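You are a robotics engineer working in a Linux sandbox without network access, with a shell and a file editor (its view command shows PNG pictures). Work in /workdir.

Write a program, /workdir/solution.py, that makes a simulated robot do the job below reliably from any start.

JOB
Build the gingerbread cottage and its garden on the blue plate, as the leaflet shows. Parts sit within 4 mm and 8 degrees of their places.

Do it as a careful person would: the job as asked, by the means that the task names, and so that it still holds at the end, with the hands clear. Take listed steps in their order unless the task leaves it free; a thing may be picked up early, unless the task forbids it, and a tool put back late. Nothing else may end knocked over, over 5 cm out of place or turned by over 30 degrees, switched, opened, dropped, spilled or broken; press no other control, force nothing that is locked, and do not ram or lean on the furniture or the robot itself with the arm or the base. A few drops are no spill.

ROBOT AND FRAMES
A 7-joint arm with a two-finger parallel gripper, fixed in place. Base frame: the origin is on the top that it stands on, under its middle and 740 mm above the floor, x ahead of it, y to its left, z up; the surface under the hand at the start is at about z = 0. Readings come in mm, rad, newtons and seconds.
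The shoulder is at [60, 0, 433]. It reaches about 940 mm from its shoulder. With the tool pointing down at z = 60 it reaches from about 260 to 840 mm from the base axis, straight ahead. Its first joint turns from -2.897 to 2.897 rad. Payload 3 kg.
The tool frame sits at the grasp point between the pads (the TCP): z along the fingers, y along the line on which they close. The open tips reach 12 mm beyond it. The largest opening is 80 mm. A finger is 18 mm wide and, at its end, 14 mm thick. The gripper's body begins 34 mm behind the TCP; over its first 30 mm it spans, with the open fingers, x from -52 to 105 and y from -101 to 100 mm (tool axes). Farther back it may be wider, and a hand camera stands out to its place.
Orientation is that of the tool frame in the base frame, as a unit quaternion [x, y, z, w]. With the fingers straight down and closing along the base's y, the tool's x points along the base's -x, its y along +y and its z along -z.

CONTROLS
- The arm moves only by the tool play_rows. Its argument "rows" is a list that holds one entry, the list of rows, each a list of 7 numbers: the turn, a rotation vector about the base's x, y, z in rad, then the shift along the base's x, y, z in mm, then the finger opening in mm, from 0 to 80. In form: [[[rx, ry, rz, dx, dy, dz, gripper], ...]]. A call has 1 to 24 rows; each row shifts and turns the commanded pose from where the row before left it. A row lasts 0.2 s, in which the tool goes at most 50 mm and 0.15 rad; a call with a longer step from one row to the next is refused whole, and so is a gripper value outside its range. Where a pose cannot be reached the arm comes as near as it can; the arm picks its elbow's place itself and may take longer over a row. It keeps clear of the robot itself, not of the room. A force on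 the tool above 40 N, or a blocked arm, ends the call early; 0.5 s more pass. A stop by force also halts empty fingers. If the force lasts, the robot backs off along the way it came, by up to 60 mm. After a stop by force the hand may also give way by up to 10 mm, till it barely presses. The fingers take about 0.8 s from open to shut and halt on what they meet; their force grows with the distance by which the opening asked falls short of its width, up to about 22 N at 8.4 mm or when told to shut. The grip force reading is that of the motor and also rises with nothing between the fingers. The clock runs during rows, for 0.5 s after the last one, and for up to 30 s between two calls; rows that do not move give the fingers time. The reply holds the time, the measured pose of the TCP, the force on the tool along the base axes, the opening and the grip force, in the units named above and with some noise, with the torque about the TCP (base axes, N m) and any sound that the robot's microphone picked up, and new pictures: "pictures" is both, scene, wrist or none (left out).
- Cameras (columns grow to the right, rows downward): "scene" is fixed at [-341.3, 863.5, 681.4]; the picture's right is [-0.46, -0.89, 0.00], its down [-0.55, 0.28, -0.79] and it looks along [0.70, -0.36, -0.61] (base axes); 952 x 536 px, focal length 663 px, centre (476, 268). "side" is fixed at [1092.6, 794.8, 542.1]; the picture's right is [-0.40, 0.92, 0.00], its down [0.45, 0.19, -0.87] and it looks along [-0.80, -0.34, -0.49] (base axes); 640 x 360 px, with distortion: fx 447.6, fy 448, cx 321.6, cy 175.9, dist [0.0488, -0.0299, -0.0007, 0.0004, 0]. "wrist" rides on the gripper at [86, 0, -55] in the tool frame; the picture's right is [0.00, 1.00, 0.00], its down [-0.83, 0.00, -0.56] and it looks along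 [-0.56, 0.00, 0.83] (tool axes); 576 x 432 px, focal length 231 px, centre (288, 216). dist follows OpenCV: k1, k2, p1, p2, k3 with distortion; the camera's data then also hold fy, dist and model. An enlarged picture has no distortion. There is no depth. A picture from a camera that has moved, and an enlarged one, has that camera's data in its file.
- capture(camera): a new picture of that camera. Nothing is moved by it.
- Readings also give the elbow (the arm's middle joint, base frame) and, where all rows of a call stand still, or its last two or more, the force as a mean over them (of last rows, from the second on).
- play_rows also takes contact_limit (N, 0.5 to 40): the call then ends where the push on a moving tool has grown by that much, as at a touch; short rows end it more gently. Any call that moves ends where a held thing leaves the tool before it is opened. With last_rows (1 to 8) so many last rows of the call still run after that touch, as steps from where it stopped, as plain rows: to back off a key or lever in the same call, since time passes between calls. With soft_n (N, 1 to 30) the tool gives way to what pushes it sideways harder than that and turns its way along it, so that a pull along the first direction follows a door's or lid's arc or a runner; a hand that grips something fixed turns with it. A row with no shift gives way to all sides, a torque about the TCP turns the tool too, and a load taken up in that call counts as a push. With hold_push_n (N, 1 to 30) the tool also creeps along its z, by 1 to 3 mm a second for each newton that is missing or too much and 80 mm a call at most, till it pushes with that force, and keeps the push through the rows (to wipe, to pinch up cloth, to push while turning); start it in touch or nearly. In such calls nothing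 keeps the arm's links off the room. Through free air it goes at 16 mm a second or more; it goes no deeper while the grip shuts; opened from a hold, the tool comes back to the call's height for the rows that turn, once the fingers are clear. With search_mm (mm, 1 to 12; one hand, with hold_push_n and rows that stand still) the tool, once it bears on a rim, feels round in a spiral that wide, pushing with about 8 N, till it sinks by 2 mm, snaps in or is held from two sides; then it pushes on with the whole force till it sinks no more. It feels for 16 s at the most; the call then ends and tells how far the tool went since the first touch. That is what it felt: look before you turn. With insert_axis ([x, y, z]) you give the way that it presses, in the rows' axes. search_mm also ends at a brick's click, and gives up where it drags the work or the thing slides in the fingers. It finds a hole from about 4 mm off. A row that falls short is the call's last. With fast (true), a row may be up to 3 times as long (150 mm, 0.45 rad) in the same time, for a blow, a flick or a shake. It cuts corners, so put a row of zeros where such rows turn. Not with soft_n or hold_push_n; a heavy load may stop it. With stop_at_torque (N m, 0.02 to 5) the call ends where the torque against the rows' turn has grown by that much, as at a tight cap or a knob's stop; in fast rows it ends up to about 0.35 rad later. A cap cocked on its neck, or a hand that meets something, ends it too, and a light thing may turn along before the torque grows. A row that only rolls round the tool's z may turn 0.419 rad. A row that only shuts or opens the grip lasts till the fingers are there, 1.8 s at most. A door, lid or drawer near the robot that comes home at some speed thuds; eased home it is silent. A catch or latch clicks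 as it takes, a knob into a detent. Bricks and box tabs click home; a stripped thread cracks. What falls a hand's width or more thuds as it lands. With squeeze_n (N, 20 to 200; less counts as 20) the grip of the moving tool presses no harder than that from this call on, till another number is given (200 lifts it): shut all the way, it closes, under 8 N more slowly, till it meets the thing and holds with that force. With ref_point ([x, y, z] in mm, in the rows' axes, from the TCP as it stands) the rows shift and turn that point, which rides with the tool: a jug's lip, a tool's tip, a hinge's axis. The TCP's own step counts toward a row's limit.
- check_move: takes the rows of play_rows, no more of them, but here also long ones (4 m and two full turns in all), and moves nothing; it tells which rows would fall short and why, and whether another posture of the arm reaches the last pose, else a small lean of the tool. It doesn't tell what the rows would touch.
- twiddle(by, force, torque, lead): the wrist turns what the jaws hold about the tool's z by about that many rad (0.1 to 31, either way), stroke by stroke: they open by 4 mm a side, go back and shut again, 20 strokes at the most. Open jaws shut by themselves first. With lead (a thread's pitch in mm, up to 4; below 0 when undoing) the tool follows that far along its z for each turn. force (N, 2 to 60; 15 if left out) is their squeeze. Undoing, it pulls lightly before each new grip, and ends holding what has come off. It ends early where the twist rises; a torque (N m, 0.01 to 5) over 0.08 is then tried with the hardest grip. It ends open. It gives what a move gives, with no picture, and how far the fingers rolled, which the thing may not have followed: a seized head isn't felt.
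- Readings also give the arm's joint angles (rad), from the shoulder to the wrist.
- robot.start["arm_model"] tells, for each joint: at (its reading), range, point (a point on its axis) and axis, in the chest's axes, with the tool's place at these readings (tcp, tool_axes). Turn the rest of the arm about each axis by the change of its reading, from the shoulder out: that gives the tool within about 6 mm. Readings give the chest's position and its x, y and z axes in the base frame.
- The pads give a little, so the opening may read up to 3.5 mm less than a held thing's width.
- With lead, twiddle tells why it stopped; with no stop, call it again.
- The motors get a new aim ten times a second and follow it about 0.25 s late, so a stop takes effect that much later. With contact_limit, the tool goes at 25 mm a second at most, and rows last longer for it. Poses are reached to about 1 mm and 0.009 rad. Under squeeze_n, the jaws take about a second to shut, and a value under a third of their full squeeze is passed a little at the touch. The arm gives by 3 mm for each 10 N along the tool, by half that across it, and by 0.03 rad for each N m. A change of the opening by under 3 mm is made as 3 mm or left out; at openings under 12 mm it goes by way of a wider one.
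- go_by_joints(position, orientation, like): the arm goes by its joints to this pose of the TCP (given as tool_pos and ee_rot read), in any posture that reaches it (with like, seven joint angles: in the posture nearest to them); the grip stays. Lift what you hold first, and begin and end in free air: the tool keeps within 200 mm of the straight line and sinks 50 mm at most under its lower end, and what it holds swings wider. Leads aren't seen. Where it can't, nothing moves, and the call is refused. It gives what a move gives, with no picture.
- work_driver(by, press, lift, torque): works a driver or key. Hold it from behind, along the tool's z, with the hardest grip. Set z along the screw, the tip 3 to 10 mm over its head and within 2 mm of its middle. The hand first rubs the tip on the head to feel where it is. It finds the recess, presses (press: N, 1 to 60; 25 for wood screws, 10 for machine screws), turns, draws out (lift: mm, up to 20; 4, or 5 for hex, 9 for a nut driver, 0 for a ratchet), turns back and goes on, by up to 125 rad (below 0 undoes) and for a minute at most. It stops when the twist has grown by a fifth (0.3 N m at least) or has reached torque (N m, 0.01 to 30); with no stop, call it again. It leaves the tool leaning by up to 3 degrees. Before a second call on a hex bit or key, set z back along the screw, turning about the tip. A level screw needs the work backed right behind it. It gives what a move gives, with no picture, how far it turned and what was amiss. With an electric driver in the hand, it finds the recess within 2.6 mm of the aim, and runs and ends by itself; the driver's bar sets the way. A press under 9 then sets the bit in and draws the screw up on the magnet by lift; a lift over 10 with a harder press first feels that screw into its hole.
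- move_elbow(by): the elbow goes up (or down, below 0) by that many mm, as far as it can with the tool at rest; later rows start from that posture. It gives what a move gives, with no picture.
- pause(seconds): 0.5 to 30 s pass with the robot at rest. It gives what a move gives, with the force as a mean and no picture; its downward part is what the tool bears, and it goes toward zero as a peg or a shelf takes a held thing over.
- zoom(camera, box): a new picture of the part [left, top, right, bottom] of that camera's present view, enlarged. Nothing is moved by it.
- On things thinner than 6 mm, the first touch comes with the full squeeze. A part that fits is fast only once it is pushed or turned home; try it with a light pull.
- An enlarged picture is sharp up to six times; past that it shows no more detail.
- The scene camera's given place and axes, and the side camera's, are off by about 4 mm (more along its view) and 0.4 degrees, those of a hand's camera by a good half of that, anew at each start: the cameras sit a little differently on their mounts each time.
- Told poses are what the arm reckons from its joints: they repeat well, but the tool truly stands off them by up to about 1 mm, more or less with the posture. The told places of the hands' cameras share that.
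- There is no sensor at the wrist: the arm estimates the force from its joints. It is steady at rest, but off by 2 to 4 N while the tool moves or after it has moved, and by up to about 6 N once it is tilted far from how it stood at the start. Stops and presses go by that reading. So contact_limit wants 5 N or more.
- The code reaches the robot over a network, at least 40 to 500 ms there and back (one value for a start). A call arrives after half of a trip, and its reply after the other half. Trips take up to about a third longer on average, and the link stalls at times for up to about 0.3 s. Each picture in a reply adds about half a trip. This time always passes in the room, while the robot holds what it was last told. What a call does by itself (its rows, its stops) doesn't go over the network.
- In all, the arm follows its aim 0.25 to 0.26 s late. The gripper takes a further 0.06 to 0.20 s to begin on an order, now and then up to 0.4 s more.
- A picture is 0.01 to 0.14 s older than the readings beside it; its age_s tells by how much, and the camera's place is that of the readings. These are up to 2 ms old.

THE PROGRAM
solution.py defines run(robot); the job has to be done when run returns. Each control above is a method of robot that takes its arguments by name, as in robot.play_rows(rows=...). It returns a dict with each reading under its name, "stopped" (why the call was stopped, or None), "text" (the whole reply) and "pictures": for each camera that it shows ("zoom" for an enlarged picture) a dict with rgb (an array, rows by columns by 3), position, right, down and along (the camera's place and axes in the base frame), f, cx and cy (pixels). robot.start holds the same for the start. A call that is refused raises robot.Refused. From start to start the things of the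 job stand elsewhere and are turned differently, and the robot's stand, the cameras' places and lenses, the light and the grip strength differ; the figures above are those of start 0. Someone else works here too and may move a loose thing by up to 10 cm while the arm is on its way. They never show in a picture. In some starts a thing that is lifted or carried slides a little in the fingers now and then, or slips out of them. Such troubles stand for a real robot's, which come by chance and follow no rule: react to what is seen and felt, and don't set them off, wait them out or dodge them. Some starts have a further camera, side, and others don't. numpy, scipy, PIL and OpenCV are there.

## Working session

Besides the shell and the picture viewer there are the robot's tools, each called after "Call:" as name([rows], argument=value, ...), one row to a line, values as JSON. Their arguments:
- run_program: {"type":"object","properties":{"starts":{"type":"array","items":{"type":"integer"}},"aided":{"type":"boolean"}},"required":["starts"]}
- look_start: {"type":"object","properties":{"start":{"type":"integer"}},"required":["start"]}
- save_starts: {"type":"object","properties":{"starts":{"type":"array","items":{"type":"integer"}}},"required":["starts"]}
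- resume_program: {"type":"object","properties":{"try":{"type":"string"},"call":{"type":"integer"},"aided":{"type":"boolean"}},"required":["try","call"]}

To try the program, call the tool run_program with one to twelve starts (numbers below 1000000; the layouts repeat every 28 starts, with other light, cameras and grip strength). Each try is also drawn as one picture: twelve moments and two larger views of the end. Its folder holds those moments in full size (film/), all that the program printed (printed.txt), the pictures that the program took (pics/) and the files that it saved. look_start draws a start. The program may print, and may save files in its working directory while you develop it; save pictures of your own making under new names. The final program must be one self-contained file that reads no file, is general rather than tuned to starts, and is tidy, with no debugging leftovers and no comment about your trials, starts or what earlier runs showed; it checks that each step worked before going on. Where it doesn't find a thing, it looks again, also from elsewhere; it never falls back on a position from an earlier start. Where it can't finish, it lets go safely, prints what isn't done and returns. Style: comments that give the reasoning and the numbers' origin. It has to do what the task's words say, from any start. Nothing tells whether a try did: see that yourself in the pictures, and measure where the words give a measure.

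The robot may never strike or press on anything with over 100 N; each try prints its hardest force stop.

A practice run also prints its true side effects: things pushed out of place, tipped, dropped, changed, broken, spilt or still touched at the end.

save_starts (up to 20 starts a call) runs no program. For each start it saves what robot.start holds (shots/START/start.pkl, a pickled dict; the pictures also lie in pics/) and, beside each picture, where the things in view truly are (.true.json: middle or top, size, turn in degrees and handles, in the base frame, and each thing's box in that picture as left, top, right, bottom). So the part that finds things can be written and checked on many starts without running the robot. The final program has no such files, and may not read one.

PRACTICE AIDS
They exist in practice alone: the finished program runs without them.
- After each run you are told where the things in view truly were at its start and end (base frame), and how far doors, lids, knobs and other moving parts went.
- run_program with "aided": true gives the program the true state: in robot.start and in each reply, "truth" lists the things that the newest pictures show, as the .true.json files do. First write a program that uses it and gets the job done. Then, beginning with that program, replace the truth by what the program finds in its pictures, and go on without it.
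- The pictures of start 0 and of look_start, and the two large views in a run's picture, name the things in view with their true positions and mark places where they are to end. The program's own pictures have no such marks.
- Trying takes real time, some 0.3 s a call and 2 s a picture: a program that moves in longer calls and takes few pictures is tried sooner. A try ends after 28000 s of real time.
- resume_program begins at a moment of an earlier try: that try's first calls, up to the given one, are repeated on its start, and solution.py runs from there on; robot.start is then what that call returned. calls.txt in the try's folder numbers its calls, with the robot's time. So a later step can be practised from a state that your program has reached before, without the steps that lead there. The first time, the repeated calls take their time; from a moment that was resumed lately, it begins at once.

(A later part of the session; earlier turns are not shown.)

```bash
cd /workdir; sed -n 1,330p src/p6*.py
```

```text
# ---------------------------------------------------------------------------------------------
# Keeping track of the things on the table.

MAT_TOP = 8            # over the table, which the task puts at about z = 0
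MAT_Y, MAT_HALF = -15, (440, 190)  # the mat in the plate's frame, with 10 to spare
LEAFLET_TOP = 285      # the leaflet stands behind the mat, and only the high views pass it
SEATED = (3.2, 6.5)    # the task's 4 mm and 8 degrees, less the error of measuring them
UPSET = (15, 25)       # beyond this a part does not merely sit badly in its seat
# Shares of a part's edges that match. Up to SURE, those of an empty slot may pass for them.
LIKELY, SURE = 0.5, 0.8


class Trouble(Exception):
    """Something did not go as it should."""


def loose_part(kind, pose):
    """A part whose first link has level axes, so that its height and tilt can be held fast."""
    if not PERIODS[kind] and pose[2, 2] < 0.9:  # a round part is spun till its x is level
        pose = pose @ turn("z", heading(pose[2]) + 90)
    level = shift(*apply(pose, SHAPES[kind].middle))
    return Part(kind, Pose(level), Pose(inv(level) @ pose))


class Table:
    """Knows where the plate and the parts are, and moves the arm among them."""

    def __init__(self, robot):
        self.arm, self.random = Arm(robot), np.random.default_rng(0)
        self.stand, self.plate = Body(STAND), Part("plate", Pose(np.eye(4)))
        self.loose, self.built = [], {}  # built parts are kept under their steps

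    @property
    def things(self):
        return [self.stand, self.plate, *self.loose, *self.built.values()]

    @property
    def floor(self):
        return self.plate.pose[2, 3] - PLATE_THICKNESS

    def base(self, step):
        return next((part for part in self.built.values() if part.kind == step.base), self.plate)

    def room(self, without=None):
        bodies = [thing for thing in self.things if thing is not without]
        return Room(self.arm, bodies + [Body(LEAFLET, *self.plate.chain)], self.floor)

    def missing(self, kind):
        needed = 2 if kind == "rack" else sum(step.kind == kind for step in STEPS)
        return needed - sum(part.kind == kind for part in self.things[2:])

    def raised(self, pose):
        """This pose, or one over it at which the hand and the wrist pass over any part."""
        points = apply(pose, np.vstack([HAND.corners, box((-9, 9), (-55, 55), [12])]))
        lowest = min(*points[:, 2], self.arm.wrist(pose, self.arm.high_elbow(pose))[2] - 100)
        return shift(0, 0, max(0, self.plate.pose[2, 3] + TALLEST + 15 - lowest)) @ pose

    def go(self, *waypoints, **options):
        arm = self.arm
        if arm.away(waypoints[-1]) > 0.3 and arm.move(*waypoints, **options):
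            raise Trouble(arm.stopped)
        if arm.away(waypoints[-1]) > 4:
            raise Trouble("the arm fell short")

    def go_home(self):
        """Goes up and over the plate, and sorts the arm out if it has wound itself up."""
        arm, middle = self.arm, self.plate.pose[:3, 3]
        # At this yaw the last joint is in the middle of its range.
        home = shift(*middle[:2], HOME_HEIGHT) @ turn("z", arm.bearing(middle) + 45) @ DOWN
        if arm.away(home) > 4 and arm.move(self.raised(arm.pose), home):
            raise Trouble(arm.stopped)
        if arm.away(home) > 4 or np.abs(arm.angles[[2, 4]]).max() > 0.6:
            if arm.away(self.raised(arm.pose)) > 10:
                raise Trouble("the arm cannot rise")
            arm.untwine(home)

    def find_plate(self):
        """Seeks the plate from high up, all round the robot, and confirms it from over it."""
        arm = self.arm
        self.go(at_height(arm.pose, max(arm.pose[2, 3], LEAFLET_TOP + 95)))
        first, places = arm.pose, grid(np.eye(4), (900, 900), search_step("plate"))
        for swing in (0, 35, -35, -90, 90):
            if swing:
                arm.move(shift(*arm.shoulder) @ turn("z", swing) @ shift(*-arm.shoulder) @ first)
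            survey = Survey([arm.look("scene"), arm.look("wrist")], MAT_TOP, [self.stand])
            for rough in survey.standing("plate", places, 0, 2):
                middle, corners = rough[:3, 3], apply(rough, PLATE.corners)
                above = viewpoint(middle, arm.bearing(middle) - 60, LEAFLET_TOP + 115)
                if not arm.reaches(above) or arm.move(above):
                    continue
                scene = arm.look("scene", corners, 40)
                survey = Survey([arm.look("wrist", corners, 50)], MAT_TOP, [])
                for plate in survey.find("plate", 1, rough, (60, 60)):
                    self.plate.chain[0].value = plate.pose
                    if self.calibrate() > 0.7:
                        sights = [(scene, self.plate)]
                        hunt(sights, arm.scene, 25)
                        adjust(sights, [arm.scene], (5, 4, 3, 2, 2, 1.5, 1, 1))
                        return
        raise Trouble("the plate was not found")

    def calibrate(self):
        """Fits the plate and the wrist camera to views from several sides and of the fingers."""
        arm, plate = self.arm, self.plate
        middle, corners = plate.pose[:3, 3], apply(plate.pose, PLATE.corners)
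        views = []
        for yaw, *station in [(-60, 230, 0.5, 0), (-60, 200, -0.1, 25), (30, 200, 0.1, 0),
                              (120, 230, 0.9, -20), (170, 230, 0.2, 0)]:
            arm.move(viewpoint(middle, arm.bearing(middle) + yaw, *station))
            views.append(arm.look("wrist", corners, 0))
        sights = [(view, plate) for view in views]
        links = [plate.chain[0].loosen(5, 5, 3, 0.1, 0.1, 2), arm.mount]
        links += [view.tool for view in views]
        # The camera can be off by a rail's width, so each view first finds its match on its own.
        for view in views:
            hunt([(view, plate)], view.tool.loosen(4, 4, 4, 0, 0, 0.8), 14)
        adjust(sights, links, (2, 1.5, 1))
        for view in views:
            view.tool.spread = np.array([0.3, 0.3, 0.3, 0.02, 0.02, 0.02])
        adjust(sights, links, (1.5, 3, 2, 1.5))
        # The plate alone cannot tell how far along the tool the camera sits; the fingers can.
        fingers = []
        for opening, sides in ((80, [(40, 55), (-55, -40)]), (30, [(-30, 30)])):
            arm.grip(opening)
            for side in sides:
                view = arm.look("wrist", apply(arm.pose, box((-9, 9), side, (-8, 12))), 6)
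                fingers += [(view, finger) for finger in view.fingers]
        spread, arm.mount.spread = arm.mount.spread, np.array([1.0, 2, 3, 0, 0, 0])
        hunt(fingers, arm.mount, 5)
        adjust(fingers, [arm.mount], (1.5, 1, 1))
        arm.mount.spread = spread
        match = adjust(sights + fingers, links, (3, 2, 1.5, 1, 1, 0.7))
        # From now on the plate may seem to move only by the arm's own error.
        plate.chain[0].loosen(1, 1, 0.5, 0.05, 0.05, 0.3)
        return match

    def follow_plate(self):
        """Seeks the plate about its last place, and tells whether someone has moved it."""
        link, views = self.plate.chain[0], [self.arm.look("wrist"), self.arm.look("scene")]
        for plate in Survey(views, self.floor, []).find("plate", 1, link.value, (120, 120)):
            if apart(link.value, plate.pose) > 5:
                link.value = link.guess = plate.pose
                return True
        return False

    def views_of(self, centre, half_size, yaws, height, slant):
        """Views of an area from the wrist at these yaws off the arm's bearing, and the scene's."""
        arm, middle, room, views = self.arm, centre[:3, 3], self.room(), []
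        area = apply(centre, box(*np.outer(half_size, (-1, 1)), (0, 40)))
        self.go(self.raised(arm.pose))
        arm.opening = 80.0  # so the fingers hide least; for flat views the hand leans as well
        for yaw in yaws:
            poses = [viewpoint(middle, arm.bearing(middle) + yaw, height, s, min(0, 20 - 45 * s))
                     for s in slant + np.array([0, -0.3, 0.3, -0.6])]
            pose = next((pose for pose in poses if arm.reaches(pose)), None)
            if pose is not None and not arm.move(*room.over(arm.path(arm.pose, pose, 45))):
                views.append(arm.look("wrist", area, 0))
        return views + [arm.look("scene", area, 30)]

    def seat_near(self, kind, pose, tolerance):
        """The open step in whose seat a part at this pose sits, within so many mm and degrees."""
        for step in STEPS:
            base = self.base(step)
            if (step.kind == kind and step not in self.built and base.kind == step.base and
                    np.less(misfit(kind, inv(base.pose @ step.seat) @ pose), tolerance).all()):
                return step
        return None

    def on_plate(self, place):
        return (np.abs(apply(inv(self.plate.pose), place)[:2]) < PLATE_HALF).all()

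    def file(self, kind, pose):
        """Notes a measured part as built if it sits in an open seat, and else as loose."""
        pose = max((pose @ flip for flip in flips(kind)), key=lambda alike: alike[2, 2])
        step = self.seat_near(kind, pose, SEATED)
        if step:
            base = self.base(step)
            self.built[step] = Part(kind, *base.chain, Pose(inv(base.pose) @ pose))
        else:
            self.loose.append(loose_part(kind, pose))

    def forget(self, part):
        self.loose = [other for other in self.loose if other is not part]
        self.built = {step: other for step, other in self.built.items() if other is not part}

    def remeasure(self, part, views):
        """Measures a known part. One that stands loose can only have moved on the level."""
        spin = 3 * bool(PERIODS[part.kind] or part.pose[2, 2] < 0.9)
        if part in self.loose:
            tilt = 0.2 if part.pose[2, 2] > 0.99 else 2
            link = part.chain[0].loosen(4, 4, 0.3 + tilt / 2, tilt, tilt, spin)
            reach = (8, 8, 0, 0, 0, 2 * spin)
        else:  # in its slot a part can lean by 10 degrees
            link, reach = part.chain[-1].loosen(1.5, 1.5, 1.5, 2, 2, spin), (5, 5, 8, 11, 11, spin)
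        return measure(views, part, link, reach, self.things)

    def review(self, views):
        """Files anew the parts that these views show well, and forgets those that have gone."""
        # Each view may be off by the arm's own error.
        links = [view.slack.loosen(0.5, 0.5, 0, 0, 0, 0) for view in views] + self.plate.chain
        if adjust([(view, self.plate) for view in views], links, blockers=self.things) < 0.45:
            self.follow_plate()
        # A mushroom's cap that sits right vouches for the stem in its shadow.
        capped = STEPS[-1] in self.built and self.built.get(STEPS[-2])
        for part in self.things[2:]:
            # One clear view shows nearly half of a part's skin.
            if part is not capped and skin_seen(views, part, self.things)[0] > 0.25:
                match = self.remeasure(part, views)
                coloured = skin_seen(views, part, self.things)[1] > 0.25
                self.forget(part)
                if not match < (LIKELY if coloured else SURE):
                    self.file(part.kind, part.pose)

    def seek(self, views, centre, half_size, anyhow):
        """Adds the missing parts that the views show, large ones first, and then the racks."""
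        survey, found = Survey(views, self.floor, self.things), []
        for kind in sorted(GRIPS, key=lambda kind: -SHAPES[kind].radius) + ["rack"]:
            if self.missing(kind):
                found += survey.find(kind, self.missing(kind), centre, half_size,
                                     anyhow and kind != "rack")
        racks_known = sum(body.shape is RACK for body in survey.known) == 2
        for part in found:
            self.file(part.kind, (survey.settle(part) if racks_known else part).pose)

    def survey_mat(self, swing, anyhow):
        """Looks at the mat's left, middle and right, each from three sides."""
        views, yaws = [], [swing + yaw for yaw in (60, 0, -60)]
        for x in (-280, 0, 280):
            views += self.views_of(self.plate.pose @ shift(x, -25, 0), (150, 165), yaws, 320, 0.45)
            yaws.reverse()
        self.seek(views, self.plate.pose @ shift(0, MAT_Y, 0), MAT_HALF, anyhow)
        # The parts stand far apart and at several heights, which fixes the scene camera well.
        sights = [(view, thing) for view in views for thing in self.things[1:]
                  if self.arm.scene in view.camera]
        adjust(sights, [self.arm.scene], (3, 2, 1.5, 1, 1), self.things)

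    def survey_spot(self, place):
        """Checks what stands about a place, and seeks there whatever is missing.

        The views come from all round, and are flat enough to see under the eaves.
        """
        self.go_home()
        centre = shift(*place[:2], self.floor)
        yaws = np.arange(4) * 90 + self.random.uniform(-100, -70)  # within the last joint's range
        views = self.views_of(centre, (130, 130), yaws, 270, 0.75)
        self.review(views[:-1])
        self.seek(views, centre, (150, 150), anyhow=True)

    def find_parts(self):
        """Surveys the mat, each time from other sides, till no part is missing."""
        for swing, anyhow in ((0, len(self.things) > 2), (25, True), (-25, True)):
            if any(map(self.missing, GRIPS)):
                self.go_home()
                self.survey_mat(swing, anyhow)


# ---------------------------------------------------------------------------------------------
# Building.

class Plan(NamedTuple):
    cost: float
    part: Part
    grip: Grip
    grasp: np.ndarray  # the grip's pose, or its like on a part that looks the same when turned
    goal: Step
    route: list


class Load:
    """A held part: its grip, and its slide in the fingers since the grasp."""

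    def __init__(self, kind, grip, slide):
        self.kind, self.grip = kind, grip
        self.slide = Pose(slide, (2, 0.3, 2, 1, 3, 1))  # the pads leave it free in their plane

    def part(self, tool):
        return Part(self.kind, tool, self.slide, Pose(inv(self.grip.swung())))

    @property
    def grasp(self):
        """The tool's pose in the part's frame."""
        return self.grip.swung() @ inv(self.slide.value)


class Builder(Table):
    def __init__(self, robot):
        super().__init__(robot)
        self.load = None
        self.trail = []   # the poses by which the hand came down among the things
        self.spot = None  # where the last thing was done
        self.setbacks = 0  # since the last move that went through

    def holds(self):
        return self.load and self.arm.force > 0.5 and self.arm.width > self.load.grip.width - 3.5

    def go(self, *waypoints, **options):
        for _ in range(4):
            try:
                return super().go(*waypoints, **options)
            except Trouble as trouble:
                # A light grip can be taken for a lost one, and then the move goes on.
                if not ("left the tool" in str(trouble) and self.holds()):
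                    raise
                waypoints = waypoints[np.argmin([self.arm.away(pose) for pose in waypoints]):]
        raise Trouble("the grip is unsure")

    def go_in(self, pose, speed):
        """Goes on among the things, ready to stop at a touch."""
        self.trail.append(self.arm.pose)
        self.go(pose, speed=speed, contact_limit=10)

    def go_back(self):
        while self.trail:
            self.arm.move(self.trail.pop(), speed=15)

    # -- Choosing -------------------------------------------------------------------------------

    def rests(self, kind, turned, onward, room, near):
        """Steps that put a part, so turned, on open spots near a place, for an onward grip."""
        rated, poses = [], releases(kind, turned)
        spots = self.random.uniform((-390, -165, 0, 0), (390, 135, 360, 300), (600, 4))
        for x, y, yaw, luck in spots:
            spot = shift(x, y, -PLATE_THICKNESS) @ turn("z", yaw)
            pose = self.plate.pose @ spot @ poses[0]
            # The arm works freely between these distances from its shoulder.
            if (350 < norm((pose[:3, 3] - self.arm.shoulder)[:2]) < 680
                    and room.relief.under(apply(pose, SHAPES[kind].edge)).max() < self.floor + 1):
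                space = min(room.tree.query(apply(pose, SHAPES[kind].middle))[0], 100)
```

```bash
cd /workdir; sed -n 330,640p src/p6*.py; cat src/p7*.py; cat dev/harness.py
```

```text
                space = min(room.tree.query(apply(pose, SHAPES[kind].middle))[0], 100)
                rated.append((norm(pose[:3, 3] - near) + luck - 10 * space * (not onward), spot))
        for _, spot in sorted(rated, key=lambda pair: pair[0])[:120]:
            part = Part(kind, *self.plate.chain, Pose(spot @ poses[0]))
            grasps = (cost for grip in onward for cost, _ in room.grasps(part, grip))
            if not onward or any(cost < 12 for cost in grasps):
                yield Step(kind, spot @ poses[0],
                           [[shift(0, 0, z) @ spot @ pose for z in (15, 0)] for pose in poses])

    def plans(self, part, goal, room, grasps):
        """The ways to take the part to the goal, best first. After setbacks chance has a say."""
        plans, base = [], self.base(goal).pose
        for grip, picks in grasps:
            routes = room.routes(goal, base, grip.swung(), slack(part.kind, grip))
            for (pick_cost, grasp), (route_cost, route) in itertools.product(picks, routes):
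                cost = (grip.cost + pick_cost + route_cost + self.random.random() * self.setbacks
                        + detour(part.pose @ grasp, base @ route[0] @ grip.pose))
                plans.append(Plan(cost, part, grip, grasp, goal, route))
        return sorted(plans, key=lambda plan: plan.cost)

    def options(self, part, step):
        """Plans that take the part to the step's seat, if given, or to a rest on the way there.

        At worst it is only taken out into the open, and left to settle there as it will.
        """
        kind, room = part.kind, self.room(without=part)

        def to_rests(turned, onward, grasps):
            rests = self.rests(kind, turned, onward, room, part.middle) if grasps else []
            plans = (plan for rest in itertools.islice(rests, 30)
                     for plan in self.plans(part, rest, room, grasps)[:2])
            return sorted(itertools.islice(plans, 16), key=lambda plan: plan.cost)

        grasps = []
        for spare in (False, True):
            found = [(grip, picks) for grip in (spare_grips(kind) if spare else GRIPS[kind])
                     if (picks := room.grasps(part, grip))]
            found.sort(key=lambda pair: pair[0].cost + min(cost for cost, _ in pair[1]))
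            grasps = found + grasps
            if step and not spare:
                plans = self.plans(part, step, room, [pair for pair in found if not pair[0].swing])
                yield from plans[:4] + plans[4::len(plans) // 10 + 1]
            for turned, onward in stances(kind):
                fit = (pair for pair in found if can_set(kind, turned, pair[0]))
                yield from to_rests(turned, onward, list(itertools.islice(fit, 6 if spare else 99)))
        turns = [(turned, pair) for pair in grasps[:12] for turned in tumbles(pair[0].swung())]
        for turned, pair in sorted(turns, key=lambda each: -each[0][2, 2])[:20]:
            yield from to_rests(turned, [], [pair])[:3]

    def delivery(self, goal, route, grasp):
        """The tool's main poses on the way down a route and away from it."""
        first, last = (self.base(goal).pose @ route[k] @ grasp for k in (0, -1))
        back = last @ shift(0, 0, -RETREAT)
        return shift(0, 0, 90) @ first, first, last, back, self.raised(back)

    def feasible(self, plan):
        """Asks the robot whether it could carry the plan out."""
        pick = plan.part.pose @ plan.grasp
        hover, way = pick @ shift(0, 0, -HOVER), lifting(plan.part, plan.grip, pick)
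        return self.arm.reaches(self.raised(hover), hover, pick, *way, shift(0, 0, 70) @ way[-1],
                                *self.delivery(plan.goal, plan.route, plan.grip.swung()))

    def choose(self, step):
        """A plan that furthers the step. One with thin margins is the last resort."""
        claims = {part: self.seat_near(part.kind, part.pose, UPSET)
                  for part in self.loose if self.on_plate(part.middle)}
        # What has fallen on the plate may be in anything's way, so it is dealt with first. Then
        # comes a part that sits badly in this seat, one that has fallen elsewhere, or the nearest.
        strays = [part for part, seat in claims.items() if not seat]
        parts = (strays or [part for part, seat in claims.items() if seat is step]
                 or [part for part in self.loose if part.kind == step.kind and part not in claims])
        parts.sort(key=lambda part: (part.pose[2, 2] > 0.99,
                                     norm((part.middle - self.arm.shoulder)[:2])))
        for part in parts:
            self.spot, risky = part.middle, []
            free = part.kind == step.kind and not (strays and len(claims) > 1)
            for plan in self.options(part, step if free else None):
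                if plan.cost > plan.grip.cost + 10 + self.setbacks / 2:
                    risky.append(plan)
                elif self.feasible(plan):
                    return plan
            for plan in sorted(risky, key=lambda plan: plan.cost)[:30]:
                if self.feasible(plan):
                    return plan
        raise Trouble("none can be reached" if parts else "none was found")

    def reroute(self, goal, room):
        """The best way to the goal for the part as it now sits in the fingers, or None."""
        load, base = self.load, self.base(goal).pose
        rated = room.routes(goal, base, load.grasp, slack(load.kind, load.grip))
        rated.sort(key=lambda pair: pair[0] + detour(self.arm.pose, base @ pair[1][0] @ load.grasp))
        return next((route for _, route in rated[:4]
                     if self.arm.reaches(*self.delivery(goal, route, load.grasp))), None)

    # -- Picking and placing --------------------------------------------------------------------

    def measure_loose(self, part):
        """Measures a loose part from where the hand is. Returns how well it matched."""
        return self.remeasure(part, [self.arm.look("wrist", apply(part.pose, part.shape.corners), 14)])

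    def pick(self, part, grip, grasp):
        arm = self.arm
        arm.opening = grip.opening
        self.go(self.raised(part.pose @ grasp @ shift(0, 0, -HOVER)))
        arm.raise_elbow()
        self.trail.append(arm.pose)
        self.go(part.pose @ grasp @ shift(0, 0, -HOVER))
        # The part is measured at each stage, as it can be moved till the last moment.
        for back, speed in ((25, 15), (0, 5), (None, 0)):
            if not self.measure_loose(part) > LIKELY:
                self.forget(part)
                raise Trouble("it is not where it was")
            if speed:
                self.go_in(part.pose @ grasp @ shift(0, 0, -back), speed)
        # The pads centre and square the part; what is left is a slide in their plane.
        slide = twist(inv(arm.pose) @ part.pose @ grasp) * (bool(PERIODS[part.kind]), 0, 1, 0, 1, 0)
        if part.kind == "post":  # only the hard sweets bear the jaws' 20 N
            arm.grip(0, squeeze=20)
        else:
            arm.pinch(grip.width, 2.5 if part.kind in HEAVY and grip.width < 25 else 1.5)
        if arm.heard_crash or arm.force < 1 or not grip.width - 3.5 < arm.width < grip.width + 3:
            arm.grip(grip.opening)
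            raise Trouble("the fingers did not close on it")
        self.forget(part)
        self.load, self.trail = Load(part.kind, grip, untwist(slide)), []
        self.go(*lifting(part, grip, arm.pose), speed=8)

    def measure_site(self, goal, part=None):
        """Measures the goal's base, and the given or else the held part. Returns its match."""
        arm, base = self.arm, self.base(goal)
        corners = apply((part or self.load.part(Pose(arm.pose))).pose, SHAPES[goal.kind].corners)
        site = np.vstack([corners, apply(base.pose @ goal.seat, box((-30, 30), (-30, 30), [0]))])
        wide_view, close = arm.look("wrist", site, 25), arm.look("wrist", corners, 10)
        scene = arm.look("scene", site, 20)
        body = part or self.load.part(close.tool)
        links = [self.plate.chain[0], scene.slack.loosen(1.5, 1.5, 0, 0, 0, 0)]
        if base is not self.plate:
            links.append(base.chain[-1].loosen(0.5, 0.5, 0.3, 0.3, 0.2, 0.3))
        sights = [(view, thing) for view in (wide_view, scene) for thing in {self.plate, base}]
        self.site_match = adjust(sights, links, blockers=self.things + [body])
        if self.site_match < 0.45 and self.follow_plate():
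            raise Trouble("the plate has been moved")
        scene.slack.loosen(*np.hypot(scene.slack.doubt[:2], 0.7), 0, 0, 0, 0)
        if part:
            return self.remeasure(part, [close, scene])
        # The grasp tells the part's place better than these views do, unless it has slid.
        return measure([close, scene], body, self.load.slide, (12, 0, 26, 0, 24, 0), self.things, 3)

    def watch_load(self, goal, route):
        """Measures the load. If that has slid, the hand takes it back to where it should be."""
        arm, load, before = self.arm, self.load, self.load.grasp
        match = self.measure_site(goal)
        if not self.holds() or match < 0.4 and goal in STEPS:
            raise Trouble("it is not in the fingers as it was")
        if apart(before, load.grasp) > 2:
            tools = [self.base(goal).pose @ pose @ load.grasp for pose in route]
            if self.room().cost(tools, slack(load.kind, load.grip)) == np.inf:
                raise Trouble("it has slid too far in the fingers")
            self.go(arm.pose @ inv(before) @ load.grasp, speed=10)
        return match

    def carry(self, end):
        """Takes the load to over a tool pose, low enough that a slip would do it little harm."""
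        arm, load, room = self.arm, self.load, self.room()
        points = apply(inv(load.grasp), SHAPES[load.kind].edge)
        way = room.over([arm.pose] + arm.path(arm.pose, end, 20), points)
        # With the hand tilted, the arm soon drops its elbow, so then it goes a bit at a time.
        stride = 6 if max(pose[2, 2] for pose in way) > -0.85 else len(way)
        for first in range(0, len(way), stride):
            self.go(*way[first:first + stride], speed=25)
            arm.raise_elbow()
        if room.forearm_gap(end, arm.elbow - arm.high_elbow(arm.pose)) < -10:
            raise Trouble("the elbow stays too low")

    def place(self, goal, route):
        """Takes the held part along the route, lets it go, and tells if it is clearly there."""
        arm, load, base = self.arm, self.load, self.base(goal)
        self.carry(base.pose @ route[0] @ load.grasp)
        self.spot = (base.pose @ goal.seat)[:3, 3]
        for pose in route[:-1]:
            self.watch_load(goal, route)
            self.go_in(base.pose @ pose @ load.grasp, speed=10)
        match = self.watch_load(goal, route)
        entry, release = (base.pose @ pose @ load.grasp for pose in route[-2:])
        if norm((entry - arm.pose)[:2, 3]) > 1.5:
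            self.go(entry)
        self.trail.append(entry)
        with contextlib.suppress(Trouble):  # it may well touch down a little early
            self.go(release, speed=2.5, contact_limit=10)
        # A pinched part that catches on something gives way in the fingers, which only shows.
        upset = self.measure_site(goal) < min(match - 0.2, 0.6)
        short = (load.part(Pose(arm.pose)).pose - base.pose @ route[-1])[2, 3]
        if upset or short > 3.5:
            raise Trouble("it did not go in")
        self.let_go()
        self.go(arm.pose @ shift(0, 0, -RETREAT), speed=12)
        part = Part(load.kind, *base.chain, Pose(goal.seat))
        match = self.measure_site(goal, part)
        if match < LIKELY:
            raise Trouble("it is not where it was put")
        self.file(part.kind, part.pose)
        return match > SURE

    def let_go(self):
        self.arm.grip(slack(self.load.kind, self.load.grip))
        self.load, self.trail = None, []

    def put_aside(self):
        """Stands the held part on the mat, so that it can be taken anew."""
        kind, room = self.load.kind, self.room()
        pose = self.load.part(Pose(self.arm.pose)).pose
        for turned, onward in (*stances(kind), (pose, GRIPS[kind])):  # at worst as it is held
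            for rest in itertools.islice(self.rests(kind, turned, onward, room, pose[:3, 3]), 25):
                route = self.reroute(rest, room)
                if route:
                    return self.place(rest, route)
        raise Trouble("there is no room for it")

    def advance(self, step):
        """Takes a part to the step's seat, or to a rest on the way. Tells if all went smoothly."""
        self.go_home()
        _, part, grip, grasp, goal, route = self.choose(step)
        self.pick(part, grip, grasp)
        for attempt in range(3):
            try:
                return self.place(goal, route) and attempt == 0
            except Trouble as trouble:
                if not self.holds():
                    raise
                self.report(step, trouble)
                self.go_back()
                route = self.reroute(goal, self.room())
                if not route:
                    break
        self.put_aside()
        return False

    def free_hand(self):
        """Comes back out from among the things, with nothing in the fingers."""
        if self.load and not self.holds():
            self.spot, self.load = self.arm.pose[:3, 3], None
            self.arm.grip(self.arm.opening + 8)
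        self.go_back()
        if self.load:
            self.put_aside()

    def recover(self):
        """Frees the hand, and looks for whatever is no longer where it was thought to be."""
        self.free_hand()
        self.survey_spot(self.plate.pose[:3, 3] if self.spot is None else self.spot)
        self.find_parts()

    def report(self, step, trouble):
        print(f"{step.kind}: {trouble}")

    def open_steps(self):
        return [step for step in STEPS if step not in self.built]

    def build(self):
        """Takes the first open step each time, so a part that has been upset is put right."""
        tries, troubled = collections.Counter(), False
        while self.open_steps() or troubled:
            step = (self.open_steps() or STEPS[-1:])[0]
            tries[step] += 1
            if self.arm.heard_crash:
                raise Trouble("a part was heard to break")
            if tries[step] > 14:
                raise Trouble(f"the {step.kind} cannot be put in its place")
            try:
                if troubled:
                    self.recover()
                else:
                    smooth = self.advance(step)
                    self.setbacks = 0
                    # The whole is checked after a hitch, before the roof covers it, and at the end.
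                    if not smooth or step in self.built and self.open_steps() in (STEPS[4:], []):
                        self.survey_spot(self.plate.pose[:3, 3])
                troubled = False
            except (Trouble, self.arm.robot.Refused) as trouble:
                self.report(step, trouble)
                troubled, self.setbacks = True, self.setbacks + 1

    def leave(self):
        """Ends with the hand empty and clear of everything."""
        try:
            self.free_hand()
        except Trouble:
            if self.holds():  # it is let go from just over whatever is under it
                points = apply(inv(self.load.grasp), SHAPES[self.load.kind].edge)
                self.arm.move(*self.room().over([at_height(self.arm.pose, 0)], points), speed=15)
                self.let_go()
        self.go_home()


def run(robot):
    builder = Builder(robot)
    for stages in ([builder.find_plate, builder.find_parts, builder.build], [builder.leave]):
        try:
            for stage in stages:
                stage()
        except (Trouble, robot.Refused) as trouble:
            print(f"Stopped: {trouble}")
    left = builder.open_steps()
    print("Not done: " + ", ".join(step.kind for step in left) if left else "All is built.")

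# ======================= development harness (not part of the final program) =================
import pickle,base64,time,traceback,os,sys
np.set_printoptions(suppress=True,linewidth=220,precision=1)
LOGF=open('log.txt','w'); T0=time.time(); CALLS=[0]; ROB=[None]; REC=[]
def L(*a): print('%3d %4.0f'%(CALLS[0],ROB[0].clock if ROB[0] else 0),*a,file=LOGF,flush=True)
class Rob:
    def __init__(s,r): s.r=r; s.start=r.start; s.Refused=r.Refused; s.clock=r.start['clock']; s.last=r.start; s.truth=r.start.get('truth'); s.b=None; s.truths=[]
    def __getattr__(s,n):
        def f(**k):
            CALLS[0]+=1; J=s.last['joint angles']; o=getattr(s.r,n)(**k)
            if 'clock' in o and 'joint angles' in o: s.clock=o['clock']; s.last=o
            if 'truth' in o and n=='zoom': s.truth=o['truth']; s.truths=s.truths[-4:]+[o['truth']]
            if n=='zoom': REC.append({k:v for k,v in o['pictures']['zoom'].items()})
            if o.get('stopped'): L('STOP',n,o['stopped'][:150].replace('the force on the tool changed by as much as was asked','touch').split('; the commanded')[0],o.get('wrist_force'),o.get('tool_pos'),o.get('width'),o.get('grasp_force'))
            extra=[x for x in o['text'].split('\n') if x.split(':')[0] not in('clock','tool_pos','ee_rot','wrist_force','ft_torque','width','grasp_force','joint angles','elbow','chest position','chest axes',"joints allow a turn about the tool's z of",'truth')]
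            extra=[x[:200] for x in extra if not x.startswith(('mean force','stopped','hardest press','stops so far'))]
            if extra and n=='play_rows': L('TEXT',extra)
            if n in('move_elbow','go_by_joints'): L('ELBOW',n,k.get('by'),np.array(J),np.array(o['joint angles']),o['elbow'][2])
            if n=='check_move' and 'would fall short' in o['text']: L('CHECK',o['text'][:160])
            return o
        return f
def err(part,n=3):
    """true middle minus the estimate"""
    c=apply(part.pose,part.shape.middle); T=[t for tr in ROB[0].truths[-n:] if tr for t in (tr['things'] if isinstance(tr,dict) else tr) if part.kind in t['name']]
    if not T: return ''
    t=min(T,key=lambda t:norm(t['centre']-c)); e=t['centre']-c
    return 'ERR%s %s tilt %s/%.0f'%('!' if norm(e)>3 else '',e.round(),t['tilt'],np.degrees(np.arccos(min(1,part.pose[2,2]))))
def overlay(v,bodies,blockers):
    im=v.rgb[...,::-1].clip(0,255).astype(np.uint8).copy()
    for b in bodies:
        o=Outline(v,b,blockers)
        if len(o.chosen):
            for p in v.project(apply(b.pose,b.shape.edge[o.chosen]))[0]: cv2.circle(im,(int(p[0]),int(p[1])),1,(0,255,0),-1)
    return cv2.resize(im,(int(im.shape[1]*432/im.shape[0]),432),interpolation=cv2.INTER_AREA)
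VIEWS=[]
_look=Arm.look
def look(s,*a,**k):
    v=_look(s,*a,**k); VIEWS.append(v); del VIEWS[:-4]; return v
Arm.look=look
def save(tag,views,bodies,blockers): cv2.imwrite('v%04d_%s.jpg'%(CALLS[0],tag.replace(' ','')),np.hstack([overlay(v,bodies,blockers) for v in views]),[1,85])
def record(st,tag,**k): pickle.dump(dict(st=st,tag=tag,truths=ROB[0].truths,pics=[dict(p,rgb=cv2.imencode('.jpg',p['rgb'],[1,97])[1]) for p in REC],**k),open('m%04d.pkl'%CALLS[0],'wb'))
_ml=Builder.measure_loose
def ml(s,part):
    st=state(s,s.loose.index(part)); del REC[:]; p=part.chain[0].value
    r=_ml(s,part); record(st,'loose'); l=part.chain[0]; L(' loose %.2f'%r,twist(inv(p)@l.value)[[0,1,2,5]],err(part,1)); save('loose_'+part.kind,VIEWS[-1:],[part],s.things); return r
Builder.measure_loose=ml
_ms=Builder.measure_site
def ms(s,goal,part=None):
    st=state(s,0); del REC[:]
    r=_ms(s,goal,part); record(st,'built' if part else 'held',goal=(goal.kind,goal.seat,goal.base)); pl=s.plate.chain[0]; b=part or s.load.part(VIEWS[-2].tool); l=b.chain[-1] if part else s.load.slide
    L(' built' if part else ' held ','%.2f %.2f'%(s.site_match,r),'plate',twist(inv(pl.guess)@pl.value)[[0,1,2,5]],'sl',twist(VIEWS[-1].slack.value)[:2],'part',twist(inv(goal.seat)@l.value) if part else twist(l.value),err(b),*([] if part else ['gain %.1f'%(DBG[1][0]-DBG[0][0])]))
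    save(('built_' if part else 'held_')+goal.kind,VIEWS[-2:],[b,s.plate],s.things+[b]); return r
Builder.measure_site=ms
_grip=Arm.grip
PIN=[]
def grip_(s,o,**k):
    f=ROB[0].last['wrist_force']; p=s.pose; _grip(s,o,**k)
    if PIN: PIN.append('%.1f/%.1f'%(s.width,s.force) if s.force>0.3 else '%.1f'%s.width)
    else: L(' grip',o,'->',s.width,ROB[0].last['grasp_force'],'force',f,ROB[0].last['wrist_force'],'moved',twist(inv(p)@s.pose)[:3])
Arm.grip=grip_
_pinch=Arm.pinch
def pinch_(s,w,l):
    PIN.append(' pinch'); _pinch(s,w,l); L(PIN[0],len(PIN)-1,*(PIN[2::2] if w<11 else PIN[1:][-4:])); del PIN[:]
Arm.pinch=pinch_
_move=Arm.move
def move_(s,*w,**k):
    r=_move(s,*w,**k); w=w[-1]; e=twist(inv(w)@s.pose)
    if ('contact_limit' in k and k['speed']<4) or norm(e[:3])>2: L(' move',k,'err',(s.pose-w)[:3,3],e[3:],'w',s.width,s.force)
    return r
Arm.move=move_
def cheat(s,views,new):
    """replaces what the finder missed or mistook by a fit at the true place"""
    T={tuple(t['centre']):t for tr in ROB[0].truths if tr for t in (tr['things'] if isinstance(tr,dict) else tr)}.values()
    for kind in GRIPS:
        mid=lambda p:apply(p.pose,p.shape.middle); tk=[t for t in T if kind in t['name']]
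        lost=[t for t in tk if all(norm(t['centre']-mid(p))>6 for p in s.things[2:] if p.kind==kind)]
        wrong=[p for p in new if p.kind==kind and all(norm(t['centre']-mid(p))>6 for t in tk)]
        if lost and (wrong or s.missing(kind)):
            for p in wrong: s.forget(p)
            t=lost[0]; S=Survey(views,s.floor,s.things); sh=SHAPES[kind]; R=orientations(PERIODS[kind]); R=R[np.abs(np.degrees(np.arccos(R[:,2,2].clip(-1,1)))-t['tilt'])<12]; tail=shift(*-sh.middle)
            B=S.refine(sh,frame(R,np.tile(t['centre'],(len(R),1))),tail,(1,1,1,12,12,min(PERIODS[kind],12)),2)
            m,p=max((S.examine(kind,p@tail,4) for p in B),key=lambda r:r[0]); s.file(kind,p.pose); L('FINDFAIL',kind,len(wrong),'%.2f'%m,err(p)); print('FF',kind,end='; ')
_seek=Table.seek
def seek(s,views,centre,half,anyhow):
    st=state(s,0); old=s.things; t=time.time(); _seek(s,views,centre,half,anyhow); new=[p for p in s.things if p not in old]
    L(' seek',len(new),'missing',[k for k in GRIPS if s.missing(k)],'%.0fs'%(time.time()-t),*([(p.kind,(inv(s.plate.pose)@p.pose)[:3,3].round().tolist(),err(p)) for p in new] if len(new)<5 else []))
    if DROPS.get('all') and anyhow: cheat(s,views,new)
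    ims=[overlay(v,s.things[2:],s.things) for v in views]; ims=[cv2.resize(i,(448,336),interpolation=cv2.INTER_AREA) for i in ims]; ims+=[ims[0]*0]*(-len(ims)%3)
    cv2.imwrite('v%04d_seek.jpg'%CALLS[0],np.vstack([np.hstack(ims[i:i+3]) for i in range(0,len(ims),3)]),[1,85])
    pickle.dump(dict(st=st,truths=ROB[0].truths,centre=centre,half=half,anyhow=anyhow,views=[dict(rgb=cv2.imencode('.jpg',v.rgb.round().astype(np.uint8),[1,97])[1],f=v.f,c=v.centre,tool=v.tool.value,cam='wrist' if v.tool in v.camera else 'scene',width=s.arm.width) for v in views]),open('s%04d.pkl'%CALLS[0],'wb'))
Table.seek=seek
_rev=Table.review
def rev(s,views):
    st=state(s,0); old=[p.kind for p in s.things[2:]]; ob=set(s.built); RM.append([]); _rev(s,views); pickle.dump(dict(st=st,truths=ROB[0].truths,views=[dict(rgb=cv2.imencode('.jpg',v.rgb.round().astype(np.uint8),[1,97])[1],f=v.f,c=v.centre,tool=v.tool.value,cam='wrist',width=s.arm.width) for v in views]),open('r%04d.pkl'%CALLS[0],'wb')); c=collections.Counter(old)-collections.Counter(p.kind for p in s.things[2:])
    L(' review dropped',dict(c),'unbuilt',[STEPS.index(x) for x in ob-set(s.built)],*RM.pop())
_rm=Table.remeasure; RM=[]
def rm(s,part,views):
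    p=part.pose; m=_rm(s,part,views)
    if RM: RM[-1].append('%s %.2f s%.1f c%.2f %.0f/%.0f'%(part.kind[:3],m,*skin_seen(views,part,s.things),*misfit(part.kind,inv(p)@part.pose)))
    return m
Table.remeasure=rm
Table.review=rev
_cal=Table.calibrate
def cal(s):
    P=s.plate.pose; q=_cal(s); L('cal %.2f'%q,twist(inv(P)@s.plate.pose),twist(inv(MOUNT)@s.arm.mount.value),s.plate.pose[:3,3]); return q
Table.calibrate=cal
def rep(s,step,trouble): L('TROUBLE',step.kind,str(trouble)[:60],(inv(s.plate.pose)@s.arm.pose)[:3,3]); FAILS[STEPS.index(step)]+=str(trouble).startswith('none'); 'forced' in str(trouble) or print('T',STEPS.index(step),str(trouble)[:22],end='; '); snap(s)
Builder.report=rep
_ch=Builder.choose
def ch(s,step):
    t=time.time(); r=cost,part,grip,grasp,goal,route=_ch(s,step)
    L(' plan g%d'%[g is grip for g in GRIPS[part.kind]].index(True),'%.1f'%cost,'seat' if goal is step else ('REST',twist(goal.seat).round().tolist()),'%.1fs'%(time.time()-t)); return r
Builder.choose=ch
_carry=Builder.carry
def carry(s,end):
    n=CUR[0]
    if DROPS.get(n):
        frac,up=DROPS[n].pop(0); arm=s.arm; P=s.room().over([arm.pose]+arm.path(arm.pose,end,20),apply(inv(s.load.grasp),SHAPES[s.load.kind].edge)); P=P[:max(1,int(frac*len(P)))]
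        s.go(*P,shift(0,0,up)@P[-1],speed=25); o=arm.opening; L('FORCED DROP',(inv(s.plate.pose)@s.load.part(Pose(arm.pose)).pose)[:3,3])
        arm.opening=min(80,s.load.grip.width+5); d=unit(end[:3,3]-arm.pose[:3,3])*(1,1,0)*15; arm.play([[0,0,0,*map(float,d),arm.opening]]*3); arm.play([[0.]*6+[arm.opening]]*3); arm.force=0
        raise Trouble('forced drop')
    _carry(s,end)
Builder.carry=carry
_pick=Builder.pick
def pick_(s,part,grip,grasp):
    _pick(s,part,grip,grasp)
    if part.pose[2,2]<0.9:
        p=s.load.part(Pose(s.arm.pose)); c=apply(p.pose,p.shape.corners); V=[s.arm.look('wrist',c,25),s.arm.look('scene',c,40)]
        L(' lifted',err(p,2),'w',s.arm.width,s.arm.force); save('lifted',V,[p],s.things)
Builder.pick=pick_
def snap(b):
    for c in('wrist','scene'): b.arm.look(c,apply(b.arm.pose,box((-80,80),(-80,80),(-20,150))))
    save('trouble',VIEWS[-2:],[],[])
def dump(b,n): pickle.dump(state(b,n),open('state%02d.pkl'%n,'wb'))
def state(b,n):
    return dict(pose=b.arm.pose,elbow=b.arm.elbow,width=b.arm.width,load=b.load and (b.load.kind,tuple(b.load.grip),b.load.slide.value,b.load.slide.guess),n=n,calls=CALLS[0],mount=b.arm.mount.value,scene=b.arm.scene.value,off=b.arm.told_offset,opening=b.arm.opening,lenses={k:dict(v,rgb=v['rgb'].shape) for k,v in b.arm.lenses.items()},shoulder=b.arm.shoulder,
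        plate=b.plate.pose,plate0=b.plate.chain[0].guess,loose=[(p.kind,p.pose) for p in b.loose],built=[(STEPS.index(s),p.chain[-1].value) for s,p in b.built.items()])
def run(robot):
    r=ROB[0]=Rob(robot)
    if STATE:
        st=pickle.loads(base64.b64decode(STATE)); CALLS[0]=st['calls']; first=st['n']
        r.start=dict(r.start,pictures={k:dict(v,rgb=np.zeros(v['rgb'],np.uint8)) for k,v in st['lenses'].items()},arm_model=dict(point=[0,st['shoulder']]))
        r.start['chest position']=np.zeros(3); r.start.setdefault('text','')
        if 'tool_pos' not in r.start: r.start.update(robot.pause(seconds=0.5),pictures=r.start['pictures']); r.start['chest position']=np.zeros(3); CALLS[0]+=1
        r.last=r.start
        b=r.b=Builder(r); b.arm.mount=Pose(st['mount']); b.arm.scene=Pose(st['scene'],(4,4,8,.4,.4,.4)); b.arm.told_offset=st['off']; b.arm.opening=st['opening']
        b.plate.chain[0].value=st['plate0']; b.plate.chain[0].loosen(1,1,.5,.05,.05,.3); b.loose=[loose_part(k,p) for k,p in st['loose']]
        for k,p in st['built']: b.built[STEPS[k]]=Part(STEPS[k].kind,*b.base(STEPS[k]).chain,Pose(p))
    else:
        first=0; b=r.b=Builder(r); b.find_plate(); b.find_parts()
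    b.open_steps=lambda:[x for i,x in enumerate(STEPS[:LAST]) if x not in b.built and i not in SKIP]
    if DROPS.get('all'):
        R=np.random.default_rng(int(abs(b.plate.pose[0,3])*1000)+DROPS['all'])
        for g in DROPS.get('groups',[(0,1),(2,3),(4,5),(6,),(7,8,9),(10,),(11,),(12,13),(14,15,16,17),(18,),(19,)]): DROPS[int(R.choice(g))]=[(R.uniform(0,1),0)]
    try:
        try:
            if DROPS.get('survey'): b.survey_spot(b.plate.pose[:3,3])
            b.build()
        except (Trouble,SystemExit) as e: L('FAILED',e); print('FAILED',e); snap(b)
        b.leave()
    except Exception: L('CRASH',traceback.format_exc()); print('CRASH')
    L('END real %.0f'%(time.time()-T0),'built',len(b.built)); print('built',len(b.built))
CUR=[0]; SKIP=set(); FAILS=collections.Counter(); _adv=Builder.advance; SEEN=set(); TRIES=collections.Counter(); MAXTRY=7
def adv(s,step):
    n=STEPS.index(step)
    if n not in SEEN: SEEN.add(n); dump(s,n)
    TRIES[n]+=1
    CUR[0]=n
    if TRIES[n]>MAXTRY or DROPS.get('all') and FAILS[n]>=2:
        if n<4 or not DROPS.get('all'): raise SystemExit
        L('SKIPPED',n); print('SKIP',n,end='; '); SKIP.update({6:[6,7,8,9],18:[18,19]}.get(n,[n])); return True
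    L('STEP',n,step.kind,'real %.0f'%(time.time()-T0),s.arm.angles); return _adv(s,step)
Builder.advance=adv
```

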